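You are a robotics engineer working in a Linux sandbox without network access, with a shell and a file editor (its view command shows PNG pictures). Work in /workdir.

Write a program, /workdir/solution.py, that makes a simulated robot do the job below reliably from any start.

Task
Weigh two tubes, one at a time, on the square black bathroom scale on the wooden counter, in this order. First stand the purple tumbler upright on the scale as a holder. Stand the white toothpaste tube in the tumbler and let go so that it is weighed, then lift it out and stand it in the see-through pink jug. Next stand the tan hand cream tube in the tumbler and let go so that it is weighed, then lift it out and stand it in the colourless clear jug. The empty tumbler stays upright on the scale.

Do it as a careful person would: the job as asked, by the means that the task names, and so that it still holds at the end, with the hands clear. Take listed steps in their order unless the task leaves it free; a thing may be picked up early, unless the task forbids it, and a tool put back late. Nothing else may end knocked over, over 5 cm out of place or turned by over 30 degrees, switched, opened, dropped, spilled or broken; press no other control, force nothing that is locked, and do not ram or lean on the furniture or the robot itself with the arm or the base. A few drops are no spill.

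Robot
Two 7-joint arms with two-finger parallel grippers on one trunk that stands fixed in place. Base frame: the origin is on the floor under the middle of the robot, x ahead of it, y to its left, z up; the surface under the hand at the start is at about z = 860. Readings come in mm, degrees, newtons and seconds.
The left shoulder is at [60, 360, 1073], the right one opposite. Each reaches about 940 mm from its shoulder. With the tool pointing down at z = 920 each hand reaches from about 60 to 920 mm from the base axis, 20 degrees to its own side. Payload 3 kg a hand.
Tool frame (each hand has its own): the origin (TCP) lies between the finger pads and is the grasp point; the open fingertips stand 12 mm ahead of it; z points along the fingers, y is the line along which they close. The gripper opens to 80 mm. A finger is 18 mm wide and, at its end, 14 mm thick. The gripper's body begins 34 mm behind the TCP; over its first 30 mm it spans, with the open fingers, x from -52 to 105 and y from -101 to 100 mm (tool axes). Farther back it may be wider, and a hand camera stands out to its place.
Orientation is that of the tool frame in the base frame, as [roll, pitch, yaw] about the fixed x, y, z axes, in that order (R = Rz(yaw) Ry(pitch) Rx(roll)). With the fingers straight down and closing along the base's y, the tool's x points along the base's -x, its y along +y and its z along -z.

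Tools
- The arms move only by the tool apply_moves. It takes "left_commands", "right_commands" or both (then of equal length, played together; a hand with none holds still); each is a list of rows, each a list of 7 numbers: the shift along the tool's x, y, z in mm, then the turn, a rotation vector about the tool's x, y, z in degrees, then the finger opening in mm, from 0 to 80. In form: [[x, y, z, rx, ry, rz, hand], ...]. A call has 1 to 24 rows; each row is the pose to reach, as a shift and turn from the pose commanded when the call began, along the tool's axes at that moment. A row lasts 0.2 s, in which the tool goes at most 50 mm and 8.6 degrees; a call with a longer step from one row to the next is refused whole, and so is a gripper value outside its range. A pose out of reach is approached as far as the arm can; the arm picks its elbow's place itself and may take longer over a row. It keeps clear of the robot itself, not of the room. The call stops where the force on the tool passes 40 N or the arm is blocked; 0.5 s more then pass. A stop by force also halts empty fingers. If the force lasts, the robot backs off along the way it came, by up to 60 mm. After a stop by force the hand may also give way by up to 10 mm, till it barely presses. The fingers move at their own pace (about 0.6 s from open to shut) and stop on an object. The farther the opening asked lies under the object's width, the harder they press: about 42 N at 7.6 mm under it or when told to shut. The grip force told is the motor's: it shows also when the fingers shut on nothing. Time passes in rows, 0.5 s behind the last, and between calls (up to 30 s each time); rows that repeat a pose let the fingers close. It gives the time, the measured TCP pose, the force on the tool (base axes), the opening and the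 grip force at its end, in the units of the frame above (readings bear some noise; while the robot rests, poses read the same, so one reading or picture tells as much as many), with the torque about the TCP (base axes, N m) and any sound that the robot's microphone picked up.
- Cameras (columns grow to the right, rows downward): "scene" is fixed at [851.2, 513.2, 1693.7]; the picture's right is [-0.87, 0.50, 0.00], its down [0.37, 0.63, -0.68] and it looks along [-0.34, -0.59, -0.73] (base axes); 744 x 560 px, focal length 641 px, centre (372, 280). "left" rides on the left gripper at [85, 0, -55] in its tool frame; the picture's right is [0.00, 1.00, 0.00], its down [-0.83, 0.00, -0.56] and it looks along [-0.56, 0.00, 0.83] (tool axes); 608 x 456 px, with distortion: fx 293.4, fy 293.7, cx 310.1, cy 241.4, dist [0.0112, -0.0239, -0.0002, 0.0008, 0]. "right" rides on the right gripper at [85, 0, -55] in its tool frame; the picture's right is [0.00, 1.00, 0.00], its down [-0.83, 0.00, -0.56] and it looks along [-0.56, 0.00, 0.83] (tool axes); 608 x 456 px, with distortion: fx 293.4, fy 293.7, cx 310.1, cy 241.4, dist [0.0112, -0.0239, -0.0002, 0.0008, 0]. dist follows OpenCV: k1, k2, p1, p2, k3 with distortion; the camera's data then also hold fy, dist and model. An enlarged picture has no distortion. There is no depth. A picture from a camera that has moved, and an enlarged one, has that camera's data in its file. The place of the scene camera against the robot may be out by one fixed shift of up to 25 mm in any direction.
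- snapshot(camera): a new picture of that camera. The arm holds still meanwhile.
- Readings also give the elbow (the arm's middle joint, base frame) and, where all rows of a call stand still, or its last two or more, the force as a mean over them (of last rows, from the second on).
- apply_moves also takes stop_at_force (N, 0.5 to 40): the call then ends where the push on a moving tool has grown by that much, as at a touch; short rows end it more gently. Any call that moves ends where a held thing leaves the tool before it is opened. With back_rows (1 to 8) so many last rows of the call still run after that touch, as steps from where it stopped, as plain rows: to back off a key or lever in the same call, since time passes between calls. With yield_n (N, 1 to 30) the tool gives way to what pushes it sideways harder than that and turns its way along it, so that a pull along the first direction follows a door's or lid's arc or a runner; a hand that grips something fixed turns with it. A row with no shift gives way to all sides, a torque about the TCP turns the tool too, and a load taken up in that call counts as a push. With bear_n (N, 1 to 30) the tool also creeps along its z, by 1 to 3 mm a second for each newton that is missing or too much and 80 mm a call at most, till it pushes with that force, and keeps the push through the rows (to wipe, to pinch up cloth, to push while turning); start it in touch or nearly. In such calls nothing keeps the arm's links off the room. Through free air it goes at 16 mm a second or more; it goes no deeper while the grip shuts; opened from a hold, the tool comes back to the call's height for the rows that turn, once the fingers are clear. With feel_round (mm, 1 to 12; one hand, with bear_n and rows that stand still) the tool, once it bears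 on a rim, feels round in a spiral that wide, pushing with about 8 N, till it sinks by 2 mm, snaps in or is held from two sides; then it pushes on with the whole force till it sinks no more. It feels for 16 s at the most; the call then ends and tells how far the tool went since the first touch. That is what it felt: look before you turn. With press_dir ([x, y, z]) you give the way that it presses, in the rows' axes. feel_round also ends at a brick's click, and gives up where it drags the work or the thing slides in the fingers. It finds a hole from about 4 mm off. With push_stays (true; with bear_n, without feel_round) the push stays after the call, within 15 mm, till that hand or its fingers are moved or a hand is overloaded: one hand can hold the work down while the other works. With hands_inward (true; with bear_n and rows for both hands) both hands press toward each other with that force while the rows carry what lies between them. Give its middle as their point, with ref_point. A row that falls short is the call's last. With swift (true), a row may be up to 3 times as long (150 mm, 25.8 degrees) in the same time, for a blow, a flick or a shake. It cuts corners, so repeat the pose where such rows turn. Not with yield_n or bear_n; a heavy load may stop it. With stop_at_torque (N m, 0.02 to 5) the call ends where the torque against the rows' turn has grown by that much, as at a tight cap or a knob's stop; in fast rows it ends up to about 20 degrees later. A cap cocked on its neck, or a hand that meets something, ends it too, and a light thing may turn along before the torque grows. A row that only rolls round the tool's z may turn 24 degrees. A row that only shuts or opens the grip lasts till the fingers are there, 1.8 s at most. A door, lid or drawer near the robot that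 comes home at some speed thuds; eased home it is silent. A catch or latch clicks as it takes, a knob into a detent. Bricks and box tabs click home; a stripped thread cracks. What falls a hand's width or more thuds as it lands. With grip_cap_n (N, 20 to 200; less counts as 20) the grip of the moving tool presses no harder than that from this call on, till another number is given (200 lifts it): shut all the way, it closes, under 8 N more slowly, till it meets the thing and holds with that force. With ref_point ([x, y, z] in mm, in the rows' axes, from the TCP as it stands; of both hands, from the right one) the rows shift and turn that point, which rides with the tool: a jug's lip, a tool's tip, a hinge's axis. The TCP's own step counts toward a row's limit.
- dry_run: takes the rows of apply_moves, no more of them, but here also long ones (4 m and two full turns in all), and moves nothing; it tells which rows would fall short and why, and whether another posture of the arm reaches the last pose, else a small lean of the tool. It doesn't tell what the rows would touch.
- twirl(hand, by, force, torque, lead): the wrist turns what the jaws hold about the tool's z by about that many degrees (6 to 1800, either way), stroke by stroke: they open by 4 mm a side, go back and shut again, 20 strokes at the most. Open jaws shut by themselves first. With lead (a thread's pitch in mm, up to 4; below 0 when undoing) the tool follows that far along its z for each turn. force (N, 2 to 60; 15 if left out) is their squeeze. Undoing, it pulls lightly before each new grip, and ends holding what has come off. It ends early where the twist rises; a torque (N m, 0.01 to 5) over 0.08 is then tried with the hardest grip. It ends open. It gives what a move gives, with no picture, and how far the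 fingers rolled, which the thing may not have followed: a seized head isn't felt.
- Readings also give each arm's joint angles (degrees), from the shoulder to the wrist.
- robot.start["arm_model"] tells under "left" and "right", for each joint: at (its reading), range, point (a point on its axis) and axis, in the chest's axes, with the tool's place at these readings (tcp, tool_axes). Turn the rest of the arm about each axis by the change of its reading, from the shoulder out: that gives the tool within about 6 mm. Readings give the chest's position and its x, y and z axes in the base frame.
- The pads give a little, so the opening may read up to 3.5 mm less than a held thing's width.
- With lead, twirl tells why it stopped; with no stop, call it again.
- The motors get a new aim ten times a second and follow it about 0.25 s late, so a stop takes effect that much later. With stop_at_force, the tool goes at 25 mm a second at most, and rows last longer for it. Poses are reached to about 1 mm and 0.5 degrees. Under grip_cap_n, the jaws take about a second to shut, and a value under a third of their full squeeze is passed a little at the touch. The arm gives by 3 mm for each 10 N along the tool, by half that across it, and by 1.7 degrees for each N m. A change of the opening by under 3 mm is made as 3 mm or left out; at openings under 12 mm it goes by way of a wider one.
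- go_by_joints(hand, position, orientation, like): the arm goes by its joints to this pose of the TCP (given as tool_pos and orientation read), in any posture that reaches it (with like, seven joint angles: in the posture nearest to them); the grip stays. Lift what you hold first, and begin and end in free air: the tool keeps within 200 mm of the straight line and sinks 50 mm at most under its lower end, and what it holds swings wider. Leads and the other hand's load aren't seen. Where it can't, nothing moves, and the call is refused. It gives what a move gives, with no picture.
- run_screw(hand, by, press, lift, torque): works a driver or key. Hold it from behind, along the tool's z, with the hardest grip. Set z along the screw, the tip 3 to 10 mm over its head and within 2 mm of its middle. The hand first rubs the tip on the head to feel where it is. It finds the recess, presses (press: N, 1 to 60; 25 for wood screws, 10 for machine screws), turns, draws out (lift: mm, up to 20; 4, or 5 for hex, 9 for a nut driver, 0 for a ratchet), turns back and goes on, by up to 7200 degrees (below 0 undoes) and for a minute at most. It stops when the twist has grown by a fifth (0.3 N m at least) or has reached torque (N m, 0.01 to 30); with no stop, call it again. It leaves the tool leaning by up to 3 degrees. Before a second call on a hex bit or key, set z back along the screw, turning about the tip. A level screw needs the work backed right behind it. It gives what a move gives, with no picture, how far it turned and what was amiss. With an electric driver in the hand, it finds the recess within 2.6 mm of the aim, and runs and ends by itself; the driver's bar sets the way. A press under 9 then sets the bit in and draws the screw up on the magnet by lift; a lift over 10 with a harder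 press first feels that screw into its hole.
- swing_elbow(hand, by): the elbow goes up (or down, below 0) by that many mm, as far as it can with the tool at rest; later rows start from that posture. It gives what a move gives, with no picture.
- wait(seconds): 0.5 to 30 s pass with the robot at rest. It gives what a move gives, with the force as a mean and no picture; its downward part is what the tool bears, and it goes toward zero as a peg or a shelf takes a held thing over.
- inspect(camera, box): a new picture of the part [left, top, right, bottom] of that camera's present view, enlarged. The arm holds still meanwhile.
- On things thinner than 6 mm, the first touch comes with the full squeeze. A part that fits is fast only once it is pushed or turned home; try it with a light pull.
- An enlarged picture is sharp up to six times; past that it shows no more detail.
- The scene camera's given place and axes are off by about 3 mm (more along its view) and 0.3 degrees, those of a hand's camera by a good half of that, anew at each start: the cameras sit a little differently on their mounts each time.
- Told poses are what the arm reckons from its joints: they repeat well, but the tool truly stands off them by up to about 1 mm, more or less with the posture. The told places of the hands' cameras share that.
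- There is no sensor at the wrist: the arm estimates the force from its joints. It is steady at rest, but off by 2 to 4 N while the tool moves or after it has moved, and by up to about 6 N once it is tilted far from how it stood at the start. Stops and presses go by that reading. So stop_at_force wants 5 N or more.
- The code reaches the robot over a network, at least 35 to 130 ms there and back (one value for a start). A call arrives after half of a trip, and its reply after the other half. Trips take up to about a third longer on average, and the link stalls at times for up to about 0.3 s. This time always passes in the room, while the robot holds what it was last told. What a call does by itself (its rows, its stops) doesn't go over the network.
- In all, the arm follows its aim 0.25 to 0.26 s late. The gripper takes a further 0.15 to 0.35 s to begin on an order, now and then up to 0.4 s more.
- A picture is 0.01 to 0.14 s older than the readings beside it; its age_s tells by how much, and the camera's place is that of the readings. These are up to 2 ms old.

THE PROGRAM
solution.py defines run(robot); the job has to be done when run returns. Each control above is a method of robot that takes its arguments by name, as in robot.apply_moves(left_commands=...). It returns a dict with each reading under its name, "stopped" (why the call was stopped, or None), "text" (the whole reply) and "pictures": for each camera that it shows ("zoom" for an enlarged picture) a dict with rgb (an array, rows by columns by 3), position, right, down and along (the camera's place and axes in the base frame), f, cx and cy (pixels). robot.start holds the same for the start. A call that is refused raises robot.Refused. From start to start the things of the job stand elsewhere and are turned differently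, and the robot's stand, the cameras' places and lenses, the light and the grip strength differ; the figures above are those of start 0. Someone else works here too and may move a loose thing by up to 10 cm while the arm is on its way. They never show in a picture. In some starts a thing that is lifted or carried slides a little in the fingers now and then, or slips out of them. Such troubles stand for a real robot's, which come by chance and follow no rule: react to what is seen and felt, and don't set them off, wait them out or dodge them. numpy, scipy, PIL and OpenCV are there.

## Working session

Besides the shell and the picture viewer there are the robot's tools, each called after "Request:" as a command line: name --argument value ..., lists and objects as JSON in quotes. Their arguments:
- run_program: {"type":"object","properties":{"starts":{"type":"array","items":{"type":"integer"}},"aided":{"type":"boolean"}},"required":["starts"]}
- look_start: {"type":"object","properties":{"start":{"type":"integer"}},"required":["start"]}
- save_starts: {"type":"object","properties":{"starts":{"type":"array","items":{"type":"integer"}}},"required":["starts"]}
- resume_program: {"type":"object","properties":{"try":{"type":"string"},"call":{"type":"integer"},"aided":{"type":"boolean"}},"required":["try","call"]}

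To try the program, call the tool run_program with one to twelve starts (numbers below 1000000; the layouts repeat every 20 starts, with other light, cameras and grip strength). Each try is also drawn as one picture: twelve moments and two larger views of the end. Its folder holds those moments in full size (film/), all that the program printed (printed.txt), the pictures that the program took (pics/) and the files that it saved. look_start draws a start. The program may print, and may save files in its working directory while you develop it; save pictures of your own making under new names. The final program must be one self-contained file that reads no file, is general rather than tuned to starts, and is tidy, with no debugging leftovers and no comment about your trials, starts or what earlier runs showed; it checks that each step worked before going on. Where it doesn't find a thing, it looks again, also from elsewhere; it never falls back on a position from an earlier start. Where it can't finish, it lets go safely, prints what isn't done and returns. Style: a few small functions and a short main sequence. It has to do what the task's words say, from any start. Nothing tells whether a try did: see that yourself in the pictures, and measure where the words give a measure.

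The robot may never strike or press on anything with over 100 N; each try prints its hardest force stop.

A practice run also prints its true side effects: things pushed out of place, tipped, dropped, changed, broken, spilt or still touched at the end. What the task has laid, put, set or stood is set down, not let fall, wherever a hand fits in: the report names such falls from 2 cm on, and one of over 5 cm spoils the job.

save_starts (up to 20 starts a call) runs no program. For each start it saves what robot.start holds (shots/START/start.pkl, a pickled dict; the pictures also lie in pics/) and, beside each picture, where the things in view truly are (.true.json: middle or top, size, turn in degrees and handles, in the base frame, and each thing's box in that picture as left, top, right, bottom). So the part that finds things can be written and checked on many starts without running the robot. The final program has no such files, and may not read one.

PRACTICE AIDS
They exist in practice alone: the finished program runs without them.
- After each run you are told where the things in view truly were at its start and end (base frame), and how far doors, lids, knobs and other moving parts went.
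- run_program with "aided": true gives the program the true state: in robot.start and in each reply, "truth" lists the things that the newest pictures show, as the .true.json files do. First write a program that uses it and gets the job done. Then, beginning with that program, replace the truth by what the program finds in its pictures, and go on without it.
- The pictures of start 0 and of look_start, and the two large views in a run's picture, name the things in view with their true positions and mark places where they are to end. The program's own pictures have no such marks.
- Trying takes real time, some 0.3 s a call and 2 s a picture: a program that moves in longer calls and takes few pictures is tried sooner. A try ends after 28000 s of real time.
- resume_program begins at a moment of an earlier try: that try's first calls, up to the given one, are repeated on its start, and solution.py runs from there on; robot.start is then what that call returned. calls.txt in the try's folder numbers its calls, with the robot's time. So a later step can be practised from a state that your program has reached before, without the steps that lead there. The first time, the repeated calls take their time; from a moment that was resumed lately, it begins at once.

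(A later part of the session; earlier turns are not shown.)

```bash
cd /workdir; for s in 1 3 6; do echo "== $s"; grep -v "see .* jug\|see tumbler n[0-9]* v[0-9]*+2\|   stop" runs/009_start$s/out.txt | sed 's/array//g; s/  */ /g' | cut -c1-150 | awk 'NR>3' | head -$([ $s = 1 ] && echo 75 || echo 22); done
```

```text
== 1
 24.5 plan tumbler -> scale ('right', ([657., -93., 953.]), ([ 0., -0., 0.]))
 60.1 picked tumbler gap 60.6 err -0.7 0.1 -0.6 tilt 0.2/0 true [655 -92 912]
 60.1 aim tumbler -> scale [ 609. -217. 977.] [ 0. -0. 0.] gap 60.6
 60.1 DROP 5 9
 65.2 ## Looking again: the tumbler slipped from the fingers.
 86.8 see tumbler n6496 v10+4 q0.05 err 6.9 29.2 23.0 tilt 0.0/88 true [644 -44 889] 3s
 86.8 see tumbler n155904 v10+4 free q0.60 err 1.2 -1.9 0.9 tilt 87.7/88 true [644 -44 889] 20s
 86.8 see toothpaste n36882 v10+4 q0.56 err 2.3 -1.1 0.0 yaw 2 tilt 0.0/0 true [670 108 935] 5s
 86.8 see hand cream n36870 v10+4 q0.46 err 2.0 -0.1 0.5 yaw -2 tilt 0.0/0 true [587 187 922] 5s
 86.8 plan tumbler -> scale None
 86.8 plan tumbler -> counter None
 86.8 ## Looking again: there is no way to grip the tumbler.
 133.5 see tumbler n6496 v14+4 q0.05 err 6.8 30.2 23.0 tilt 0.0/88 true [644 -44 889] 1s
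 133.5 see tumbler n155904 v14+4 free q0.59 err 1.4 -1.8 1.3 tilt 87.6/88 true [644 -44 889] 15s
 133.5 see toothpaste n36882 v14+4 q0.56 err 2.5 -1.5 0.0 yaw 2 tilt 0.0/0 true [670 108 935] 5s
 133.5 see hand cream n36864 v14+4 q0.45 err 1.9 0.4 0.5 yaw -2 tilt 0.0/0 true [587 187 922] 5s
 133.5 plan tumbler -> scale ('left', ([645., -56., 892.]), ([-75., -22., 0.]))
 175.2 picked tumbler gap 56.2 err 2.1 -8.8 1.2 tilt 87.7/88 true [639 -41 889]
 175.2 aim tumbler -> scale [ 607. -217. 926.] [-177. 66. 0.] gap 56.2
 184.4 aim tumbler -> scale [ 602. -216. 915.] [-178. 66. -1.] gap 56.2
 190.5 lower True 1.7 gap 56.2 [883.0, 990.0]
 203.1 plan toothpaste -> tumbler ('right', ([673., 107., 996.]), ([ 81., -32., -0.]))
 210.2 see toothpaste n486 v26+2 q0.53 err 0.9 -2.3 0.0 yaw -1 tilt 0.0/0 true [670 108 935] 0s
 212.2 see toothpaste n486 v28+2 q0.53 err 1.2 -1.8 0.0 yaw -4 tilt 0.0/0 true [670 108 935] 0s
 216.5 picked toothpaste gap 8.8 err 0.1 -2.7 0.2 yaw -4 tilt 0.3/1 true [671 108 935]
 216.5 aim toothpaste -> tumbler [ 609. -216. 1024.] [ 75. -32. 0.] gap 8.8
 216.5 DROP 7 11
 222.3 ## Looking again: the toothpaste slipped from the fingers.
 243.9 see tumbler n6496 v30+4 q0.53 err 0.9 -2.0 0.0 tilt 0.0/0 true [ 607 -216 936] 1s
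 243.9 see toothpaste n36864 v30+4 q0.09 err 171.7 185.7 66.0 yaw -67 tilt 0.0/96 true [552 80 873] 7s
 243.9 see toothpaste n36 v30+4 fix q-0.69 err 55.9 -298.0 90.0 yaw -63 tilt 0.0/96 true [552 80 873] 0s
 243.9 see toothpaste n1728 v30+4 free q0.29 err 165.9 148.6 62.8 yaw 63 tilt 28.0/96 true [552 80 873] 2s
 243.9 see toothpaste n145104 v30+4 free q0.65 err 0.2 -0.7 0.4 yaw 1 tilt 96.8/96 true [552 80 873] 24s
 243.9 see hand cream n36864 v30+4 q0.46 err 2.4 0.5 0.5 yaw -2 tilt 0.0/0 true [587 187 922] 7s
 243.9 plan toothpaste -> counter ('right', ([523., 83., 877.]), ([173., 46., 0.]))
 283.1 see toothpaste n81 v34+2 q0.62 err -0.2 2.8 0.4 yaw 0 tilt 96.8/96 true [552 80 873] 1s
 284.9 see toothpaste n81 v36+2 q0.64 err -0.2 2.5 0.4 yaw 1 tilt 96.8/96 true [552 80 873] 0s
 290.2 picked toothpaste gap 41.3 err -0.5 1.4 0.4 yaw 2 tilt 96.9/96 true [553 81 873]
 290.2 aim toothpaste -> counter [617. 72. 964.] [ 62. -51. 0.] gap 41.3
 300.7 see toothpaste n1 v38+2 free q0.61 err 3.2 -0.1 4.7 yaw -8 tilt 0.8/2 true [620 78 975] 0s
 300.7 aim toothpaste -> counter [613. 72. 960.] [ 63. -51. -2.] gap 41.3
 306.7 lower True 4.4 gap 41.3 [860.0, 1011.0]
 310.3 see toothpaste n486 v40+2 q0.55 err 1.0 -3.5 0.0 yaw 1 tilt 0.0/0 true [617 81 935] 0s
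 310.3 plan toothpaste -> tumbler ('right', ([618., 78., 996.]), ([-39., -32., 0.]))
 319.2 see toothpaste n486 v42+2 q0.50 err 2.8 -6.8 0.0 yaw 5 tilt 0.0/0 true [617 81 935] 0s
 321.1 see toothpaste n486 v44+2 q0.51 err 1.6 -3.2 0.0 yaw 1 tilt 0.0/0 true [617 81 935] 0s
 325.3 picked toothpaste gap 8.8 err 1.4 -2.6 -0.4 yaw 1 tilt 0.4/1 true [617 80 935]
 325.3 aim toothpaste -> tumbler [ 608. -218. 1024.] [-39. -32. -0.] gap 8.8
 331.7 see toothpaste n1 v46+2 free q0.90 err 1.2 -3.4 1.5 yaw -4 tilt 1.2/2 true [ 606 -215 1087] 0s
 331.7 aim toothpaste -> tumbler [ 612. -221. 1021.] [-39. -32. -1.] gap 8.8
 341.1 lower True 2.0 gap 8.8 [888.0, 1038.0]
 344.1 see toothpaste n1 v48+2 fix q0.75 err 1.7 -1.9 0.0 yaw -4 tilt 0.0/0 true [ 609 -220 963] 0s
 348.3 plan toothpaste -> pink jug ('right', ([ 611., -222., 1024.]), ([-45., -32., 0.]))
 350.5 see toothpaste n1 v50+2 fix q0.74 err 1.7 -1.9 0.0 yaw -4 tilt 0.0/0 true [ 609 -220 963] 0s
 352.3 see toothpaste n1 v52+2 fix q0.73 err 1.7 -1.9 0.0 yaw -4 tilt 0.0/0 true [ 609 -220 963] 0s
 356.6 picked toothpaste gap 8.6 err 1.7 -3.0 0.5 yaw -5 tilt 0.4/1 true [ 609 -220 963]
 356.6 aim toothpaste -> pink jug [ 807. -41. 1000.] [ 15. -32. 0.] gap 8.6
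 361.6 see toothpaste n1 v54+2 free q0.54 err 2.8 -1.2 3.4 yaw -0 tilt 0.6/1 true [ 803 -42 1073] 0s
 361.6 aim toothpaste -> pink jug [807. -40. 997.] [ 26. -32. -1.] gap 8.6
 371.7 lower True 3.1 gap 8.6 [864.0, 1014.0]
 374.8 see toothpaste n486 v56+2 q0.41 err 2.4 -1.6 0.0 yaw 0 tilt 0.0/0 true [805 -42 939] 0s
 379.4 plan hand cream -> tumbler ('left', ([589., 188., 979.]), ([-49., -32., -0.]))
 384.5 see hand cream n486 v58+2 q0.34 err 1.8 -1.1 0.5 yaw -9 tilt 0.0/0 true [587 187 922] 0s
 386.5 see hand cream n486 v60+2 q0.40 err -0.6 -1.3 0.5 yaw -1 tilt 0.0/0 true [587 187 922] 0s
 390.4 picked hand cream gap 7.8 err -0.2 -0.0 0.1 yaw -0 tilt 0.3/1 true [587 187 923]
 390.4 dry left hand would fall short: row 2, 3 (row 2: joint 1 at its end (1 is at the shoulder); short by 66.0 mm and 0.0 degrees; another posture o
 390.4 dry left hand would fall short: row 2, 3 (row 2: joint 1 at its end (1 is at the shoulder); short by 72.0 mm and 2.0 degrees; another posture o
 390.4 dry left hand would fall short: row 2, 3 (row 2: joint 1 at its end (1 is at the shoulder); short by 62.0 mm and 1.0 degrees; another posture o
 390.4 ## Looking again: there is no room to set the hand cream down.
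 390.4 aim hand cream -> counter [620. 278. 979.] [-47. -32. -0.] gap 7.8
 393.5 see hand cream n1 v62+2 free q0.46 err 0.2 -2.3 0.5 yaw -1 tilt 0.7/1 true [620 278 961] 1s
 393.5 aim hand cream -> counter [619. 281. 979.] [-47. -33. 0.] gap 7.8
 399.7 lower True 0.5 gap 7.8 [860.0, 986.0]
 425.2 see tumbler n6496 v64+4 q0.53 err 1.8 -1.6 0.0 tilt 0.0/0 true [ 607 -217 936] 3s
 425.2 see hand cream n37146 v64+4 q0.47 err 2.6 1.0 0.5 yaw 3 tilt 0.0/0 true [619 280 922] 6s
== 3
 23.8 plan tumbler -> scale ('right', ([543., -26., 953.]), ([45., 0., 0.]))
 57.1 picked tumbler gap 61.6 err 1.6 1.1 0.4 tilt 0.2/1 true [544 -25 912]
 57.1 aim tumbler -> scale [ 603. -214. 977.] [45. -0. 0.] gap 61.6
 57.1 DROP 10 14
 62.7 ## Looking again: the tumbler slipped from the fingers.
 84.0 see tumbler n6496 v10+4 q0.52 err -2.7 1.7 0.0 tilt 0.0/0 true [ 618 -180 936] 3s
 84.0 see toothpaste n36876 v10+4 q0.55 err -0.9 1.4 0.0 yaw -2 tilt 0.0/0 true [537 117 935] 8s
 84.0 see hand cream n36882 v10+4 q0.45 err -1.3 1.1 0.5 yaw -1 tilt 0.0/0 true [529 263 922] 6s
 84.0 plan tumbler -> scale ('right', ([ 615., -178., 977.]), ([-0., -0., 0.]))
 112.3 picked tumbler gap 61.2 err -1.5 0.4 -0.6 tilt 0.3/0 true [ 618 -179 936]
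 112.3 aim tumbler -> scale [ 603. -214. 977.] [0. 0. 0.] gap 61.2
 114.3 aim tumbler -> scale [ 603. -214. 975.] [-0. -1. 0.] gap 61.2
 119.9 lower True 1.6 gap 61.2 [884.0, 989.0]
 122.8 plan toothpaste -> tumbler ('right', ([536., 118., 996.]), ([86., -8., 0.]))
 129.5 see toothpaste n486 v22+2 q0.47 err -2.6 -0.7 0.0 yaw -1 tilt 0.0/0 true [537 117 935] 0s
 131.1 see toothpaste n486 v24+2 q0.49 err -2.4 -0.2 0.0 yaw 2 tilt 0.0/0 true [537 117 935] 0s
 135.1 picked toothpaste gap 7.9 err -0.5 0.1 0.3 yaw 2 tilt 0.3/1 true [535 117 935]
 135.1 aim toothpaste -> tumbler [ 604. -213. 1024.] [90. -8. 0.] gap 7.9
 135.1 DROP 10 14
 141.4 ## Looking again: the toothpaste slipped from the fingers.
 163.7 see tumbler n6496 v26+4 q0.51 err -3.0 2.4 0.0 tilt 0.0/0 true [ 606 -214 936] 3s
 163.7 see toothpaste n36882 v26+4 q0.07 err -51.0 -15.7 62.0 yaw -5 tilt 0.0/96 true [698 95 873] 9s
== 6
 23.7 plan tumbler -> scale ('right', ([577., -68., 953.]), ([45., 0., 0.]))
 55.4 picked tumbler gap 61.5 err -1.4 -1.7 0.5 tilt 0.1/0 true [576 -66 912]
 55.4 aim tumbler -> scale [ 609. -217. 977.] [45. 0. 0.] gap 61.5
 55.4 DROP 10 13
 60.6 ## Looking again: the tumbler slipped from the fingers.
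 80.5 see tumbler n6496 v10+4 q0.51 err 1.8 -2.1 0.0 tilt 0.0/0 true [ 619 -193 936] 1s
 80.5 see toothpaste n36906 v10+4 q0.56 err 1.8 -0.9 0.0 yaw -2 tilt 0.0/0 true [601 59 935] 7s
 80.5 see hand cream n36888 v10+4 q0.41 err 1.5 -1.4 0.5 yaw 3 tilt 0.0/0 true [598 152 922] 7s
 80.5 plan tumbler -> scale ('right', ([ 621., -195., 977.]), ([ 0., -0., 0.]))
 108.7 picked tumbler gap 61.4 err -1.2 -0.5 0.0 tilt 0.2/0 true [ 619 -194 936]
 108.7 aim tumbler -> scale [ 609. -217. 977.] [-0. 0. 0.] gap 61.4
 110.5 aim tumbler -> scale [ 610. -215. 976.] [-0. 0. -0.] gap 61.4
 116.5 lower True 0.8 gap 61.4 [884.0, 988.0]
 119.4 plan toothpaste -> tumbler ('right', ([603., 58., 996.]), ([63., -8., 0.]))
 125.1 see toothpaste n486 v22+2 q0.45 err 0.7 1.0 0.0 yaw -4 tilt 0.0/0 true [601 59 935] 0s
 126.7 see toothpaste n486 v24+2 q0.51 err 1.3 0.9 0.0 yaw -2 tilt 0.0/0 true [601 59 935] 0s
 130.9 picked toothpaste gap 7.5 err 2.0 1.2 0.4 yaw -0 tilt 0.1/1 true [601 59 935]
 130.9 aim toothpaste -> tumbler [ 611. -217. 1024.] [63. -8. 0.] gap 7.5
 130.9 DROP 11 15
 137.4 ## Looking again: the toothpaste slipped from the fingers.
 157.7 see tumbler n6496 v26+4 q0.52 err 0.6 -2.6 0.0 tilt 0.0/0 true [ 612 -215 936] 1s
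 157.7 see toothpaste n36900 v26+4 q0.07 err 199.9 327.7 66.0 yaw -11 tilt 0.0/96 true [ 570 -110 873] 6s
```

View /workdir/runs/009_start3/film.png

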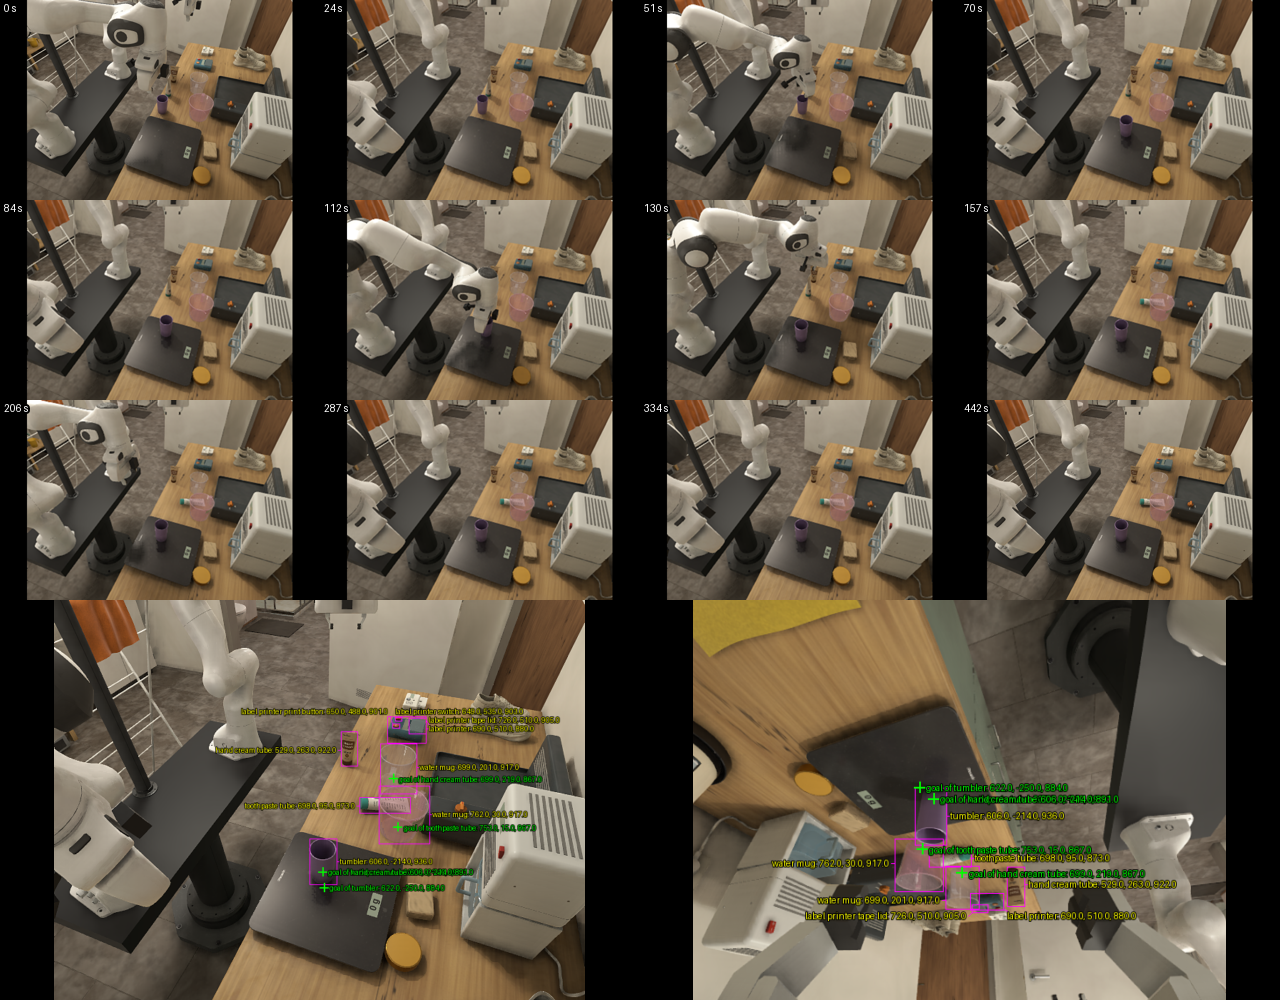

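```bash
cd /workdir && cat src/a_head.py src/b_see.py
```

```text
"""Weigh two tubes in a tumbler on the bathroom scale and stand each in its jug.

Lengths are in mm, angles in degrees, poses are 4 x 4 matrices or stacks of
them. A thing is found by matching its outline and colours to the hand cameras'
pictures. It is looked at again before it is gripped and after it is let go.
"""
import cv2
import numpy as np
from numpy.linalg import inv, norm
from scipy.spatial.transform import Rotation

COUNTER = 860.0
SCALE_HALF_SIDE, SCALE_HEIGHT = 150.0, 24.0
VESSEL_FLOOR = 4.0
X, Y, Z = np.eye(3)
RANDOM = np.random.default_rng(0)

# Bounds on (brightness, red over blue, magenta), in logarithms against the wood.
COLOURS = {
    "black": ((-2.0, -0.65, 0.03), (-0.3, -0.33, 0.22)),
    "purple": ((-2.0, -0.9, 0.36), (0.8, -0.35, 1.2)),
    "pink": ((-0.6, -0.6, 0.23), (0.9, -0.1, 0.45)),
    "clear": ((-0.6, -0.65, 0.11), (0.9, -0.15, 0.24)),
    "white": ((-0.5, -0.65, 0.0), (1.2, -0.22, 0.17)),
    "teal": ((-2.0, -2.0, -2.0), (0.5, -0.35, -0.1)),
    "tan": ((-0.8, -0.3, -0.02), (0.7, 0.25, 0.12)),
    "brown": ((-2.0, 0.0, 0.0), (-0.45, 0.7, 0.25)),
}


import os
P = dict(far=200, odd=2, reg=0.015); P.update(eval('dict(%s)' % os.environ.get('P', '')))


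class Setback(Exception):
    """A step did not work out."""


# ---------------------------------------------------------------- geometry

def grid(*ranges):
    return np.stack(np.meshgrid(*ranges, indexing="ij"), -1).reshape(-1, len(ranges)).astype(float)


def unit(vectors):
    return vectors / (norm(vectors, axis=-1, keepdims=True) + 1e-9)


def shift(offsets):
    poses = np.tile(np.eye(4), np.shape(offsets)[:-1] + (1, 1))
    poses[..., :3, 3] = offsets
    return poses


def lift(height):
    return shift(Z * height)


def turn(axis, degrees=1):
    vectors = np.multiply.outer(degrees, axis)
    poses = shift(0 * vectors)
    poses[..., :3, :3] = Rotation.from_rotvec(vectors, degrees=True).as_matrix()
    return poses


def chain(*stacks):
    """Every product of one pose from each stack."""
    poses = np.eye(4)[None]
    for stack in stacks:
        poses = (poses[:, None] @ stack.reshape(-1, 4, 4)).reshape(-1, 4, 4)
    return poses


def place(poses):
    return poses[..., :3, 3]


def carry(poses, points):
    return points @ poses[..., :3, :3].swapaxes(-1, -2) + poses[..., None, :3, 3]


def about(point, motions):
    return shift(point) @ motions @ shift(-point)


def tilt(pose):
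    return np.degrees(np.arccos(np.clip(pose[2, 2], -1, 1)))


def apart(poses, other):
    """The distance and the angle between poses."""
    cosine = ((poses[..., :3, :3] * other[..., :3, :3]).sum((-1, -2)) - 1) / 2
    return norm(place(poses) - place(other), axis=-1), np.degrees(np.arccos(np.clip(cosine, -1, 1)))


# ---------------------------------------------------------------- seeing

# How far a fit may shift and turn a thing in one step.
FIXED, LEVEL, FREE = (0,) * 6, (1.5, 1.5, 0, 0, 0, 4), (1, 1, 1, 1.2, 1.2, 3)


class Thing:
    """A solid of elliptic sections (height, half width, half depth); a tube has a cap colour."""

    def __init__(self, name, sections, colour, cap=None):
        self.name, self.colour, self.cap = name, colour, cap
        self.sections = np.array(sections, float)
        self.height, self.radius = self.sections[-1, :2]
        self.pose = None
        self.skin, self.normals, _ = map(np.array, zip(*map(self.ring, np.linspace(0.03, 0.97, 16) * self.height)))
        ends = [(0, -Z), (self.height, Z)] + [(self.sections[1, 0], -Z)] * bool(cap)
        self.rims = np.concatenate([[*self.ring(level), np.tile(side, (40, 1))] for level, side in ends], 1)[:, ::2]
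        self.mouth = self.ring(self.height)[0]
        self.hull = np.vstack([self.rims[0], self.mouth, *self.skin[1:-1:2, ::2]])

    def size(self, level):
        return np.array([np.interp(level, self.sections[:, 0], self.sections[:, k]) for k in (1, 2)])

    def ring(self, level):
        """Points, outward normals and tangents round the section at this height."""
        angles = np.linspace(0, 2 * np.pi, 40, endpoint=False)
        circle = np.column_stack([np.cos(angles), np.sin(angles)])
        below, here, above = (np.column_stack([circle * self.size(z), [z] * 40]) for z in level + np.arange(-1, 2))
        tangents = unit(np.roll(here, -1, 0) - np.roll(here, 1, 0))
        return here, unit(np.cross(tangents, above - below)), tangents

    def outline(self, eyes):
        """Outline points seen from each eye, their outward directions, and which of them exist."""
        facing = np.tensordot(eyes, self.normals, (1, 2)) > (self.skin * self.normals).sum(-1)
        flips = np.concatenate([facing & ~np.roll(facing, way, 2) for way in (1, -1)], 1)
        level, side = np.arange(flips.shape[1]) % len(self.skin), flips.argmax(2)
        rim, normals, tangents, ends = self.rims
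        sight = eyes[:, None] - rim
        rim_shows = ((sight * normals).sum(-1) > 0) != ((sight * ends).sum(-1) > 0)
        outward = unit(np.cross(tangents, sight))
        outward *= np.sign((outward * (normals + ends)).sum(-1, keepdims=True))
        return (np.concatenate([self.skin[level, side], np.broadcast_to(rim, sight.shape)], 1),
                np.concatenate([self.normals[level, side], outward], 1),
                np.concatenate([flips.any(2), rim_shows], 1))

    def points(self):
        return carry(self.pose, self.hull)

    def middle(self):
        return place(self.pose @ lift(self.height / 2))

    def lying(self):
        """The pose in which it lies on its side, its middle over the origin."""
        level, _, depth = self.sections[-1] - self.sections[-2]
        pose = turn(X, 90 - np.degrees(np.arctan2(depth, level))) @ shift(-Z * self.height / 2)
        return shift(-Z * carry(pose, self.hull)[:, 2].min()) @ pose


class View:
    """One picture, undistorted and split into colour layers."""

    def __init__(self, picture, hands=(), wood=None):
        self.camera = np.eye(4)
        self.camera[:3, :3] = [picture[k] for k in ("right", "down", "along")]
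        self.camera = self.camera @ shift(-np.array(picture["position"]))
        self.focal = np.array([picture["f"], picture.get("fy", picture["f"])])
        self.centre = np.array([picture["cx"], picture["cy"]]) - 0.5
        lens = np.array([[self.focal[0], 0, self.centre[0]], [0, self.focal[1], self.centre[1]], Z])
        rgb = cv2.undistort(np.float32(picture["rgb"]), lens, np.array(picture.get("dist", [0.0] * 5)))
        mix = np.float32([[1 / 3, 1, 1], [1 / 3, 0, -2], [1 / 3, -1, 1]])
        colour = np.log(cv2.GaussianBlur(rgb, (0, 0), 0.7) + 14) @ mix
        if wood is None:
            wood = np.median(colour[(abs(colour - (5, 0.85, -0.15)) < (1, 0.35, 0.15)).all(-1)], 0)
        self.colour, self.wood, self.hands, self.layers = colour - wood, wood, hands, {}
        self.cover([])

    def layer(self, name, blur):
        """The weighted colours ("edges") or the likeness to a named colour, blurred."""
        if (name, blur) not in self.layers:
            if name == "edges":
                image = self.colour * np.float32([0.35, 1, 1])
            else:
                low, high = np.float32(COLOURS[name])
                beyond = np.maximum(np.maximum(low - self.colour, self.colour - high), 0)
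                image = np.exp(-((beyond / np.float32([0.2, 0.06, 0.04])) ** 2).sum(-1))
            self.layers[name, blur] = cv2.GaussianBlur(image, (0, 0), blur) if blur else image
        return self.layers[name, blur]

    def pixels(self, seen):
        return np.float32(seen[..., :2] / np.maximum(seen[..., 2:], 1) * self.focal + self.centre)

    def read(self, image, seen):
        return cv2.remap(image, self.pixels(seen), None, cv2.INTER_LINEAR)

    def shows(self, seen):
        return (seen[..., 2] > 20) & (self.read(self.depth, seen) > seen[..., 2])

    def shape(self, points):
        """The pixels within the outline of these points."""
        hull = cv2.convexHull(np.int32(self.pixels(carry(self.camera, points)).clip(-2e3, 2e3)))
        return cv2.fillConvexPoly(np.zeros(self.colour.shape[:2], np.uint8), hull, 1) > 0

    def cover(self, things):
        """Note what the hands and these things hide, and what is foreign in the tumbler's mouth."""
        self.depth = np.full(self.colour.shape[:2], 1e4, np.float32)
        self.foreign = np.zeros_like(self.depth)
        for points, thing in [(thing.points(), thing) for thing in things] + [(part, None) for part in self.hands]:
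            near, mask = carry(self.camera, points)[:, 2].min(), self.shape(points)
            if thing and not thing.cap and (inv(self.camera @ thing.pose))[2, 3] > thing.height:
                mouth = self.shape(carry(thing.pose, thing.mouth * (0.9, 0.9, 1)))
                mask &= ~mouth
                if thing.colour == "purple":
                    self.foreign = mouth * (1.4 - 2 * self.layer("purple", 0))
            if near > 20:
                self.depth[mask & (self.depth > near)] = near


def match(thing, poses, view, reach):
    """For each pose, the evidence for it in a view, and the share of the outline that shows."""
    poses = np.float32(view.camera @ poses)
    eyes = -(place(poses)[:, None] @ poses[:, :3, :3])[:, 0]
    pixel = np.median(norm(eyes, axis=1)) / view.focal[0]
    reach = max(reach, 1.3 * pixel, pixel * view.focal[0] / P['far'])
    blur = int(min(0.5 * reach / pixel, 6))
    points, outward, exists = thing.outline(eyes)
    inside, outside = (carry(poses, np.float32(points + way * reach * outward)) for way in (-1, 1))
    edges = view.layer("edges", blur)
    contrast = norm(view.read(edges, inside) - view.read(edges, outside), axis=-1)
    own = np.max([view.read(view.layer(c, blur), inside) for c in (thing.colour, thing.cap) if c], 0)
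    shown = exists & view.shows(inside) & view.shows(outside)
    count = exists.sum(1) + 1
    evidence = (shown * (contrast / (contrast + 0.1) * (0.3 + 0.7 * own) - 0.3)).sum(1) / count
    for colour, levels in ((thing.colour, slice(3, None, 2)), (thing.cap, slice(0, 2))):
        if colour:
            points, normals = (v[levels, ::4].reshape(-1, 3) for v in (thing.skin, thing.normals))
            seen = carry(poses, np.float32(points))
            weight = np.maximum((unit(eyes[:, None] - points) * normals).sum(-1) - 0.15, 0) * view.shows(seen)
            likeness = view.read(view.layer(colour, blur), seen) + P['odd'] * view.read(view.foreign, seen)
            evidence += 0.25 * (weight * (likeness - 0.6)).sum(1) / (weight.sum(1) + 0.03 * len(points))
    return evidence, shown.sum(1) / count


def evidence(thing, poses, views, reach):
    batches = np.array_split(poses, len(poses) // 2000 + 1)
    return np.concatenate([sum(match(thing, batch, view, reach)[0] for view in views) for batch in batches])


def refine(thing, pose, views, freedom):
    """Improve a pose by ever smaller shifts and turns, tipping it only for a clear gain."""
    axis, spread = pose[:3, 2], np.multiply(freedom, [1] * 5 + [bool(thing.cap) or tilt(pose) > 30])
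    for reach in np.geomspace(4, 1, 2 * np.count_nonzero(freedom)):
        steps = RANDOM.normal(size=(150, 6)) * spread * reach * np.linspace(0, 1, 150)[:, None]
        middle = place(pose @ shift(Z * thing.height / 2))
        poses = shift(steps[:, :3]) @ about(middle, turn(steps[:, 3:])) @ pose
        tipped = np.degrees(norm(poses[:, :3, 2] - axis, axis=1))
        pose = poses[(evidence(thing, poses, views, reach) - P['reg'] * tipped).argmax()]
    return pose


def search(thing, guesses, views, freedom, tries=6):
    """The best pose near any of the guesses, and its quality: near 0 for a chance match."""
    scores, found = evidence(thing, guesses, views, 5), []
    while len(found) < tries and np.isfinite(scores.max()):
        best = guesses[scores.argmax()]
        distance, angle = apart(guesses, best)
        scores[(distance < 20) & (angle < 40)] = -np.inf
        found.append(refine(thing, best, views, freedom))
    total, shown = np.sum([match(thing, np.array(found), view, 1.5) for view in views], 0)
    best = total.argmax()
    return found[best], total[best] / max(shown[best], 0.3 * len(views))


def find_scale(views):
    """The pose of the square that is black inside its edges and not outside, and how well it fits."""
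    edges = carry(turn(Z, [0, 90, 180, 270]), grid([SCALE_HALF_SIDE], np.linspace(-120, 120, 9), [0]))
    squares = chain(shift(grid(range(450, 850, 8), range(-550, 550, 8), [COUNTER + SCALE_HEIGHT])),
                    turn(Z, range(-45, 45, 5)))
    scores = np.zeros(len(squares))
    for view in views:
        for part in np.array_split(np.arange(len(squares)), 10):
            inside, outside = (carry(view.camera @ squares[part], edges.reshape(-1, 3) * k) for k in (0.94, 1.08))
            black = view.layer("black", 2)
            gain = view.read(black, inside) - view.read(black, outside)
            scores[part] += (gain * view.shows(inside) * view.shows(outside)).mean(1)
    return squares[scores.argmax()], scores.max()
```

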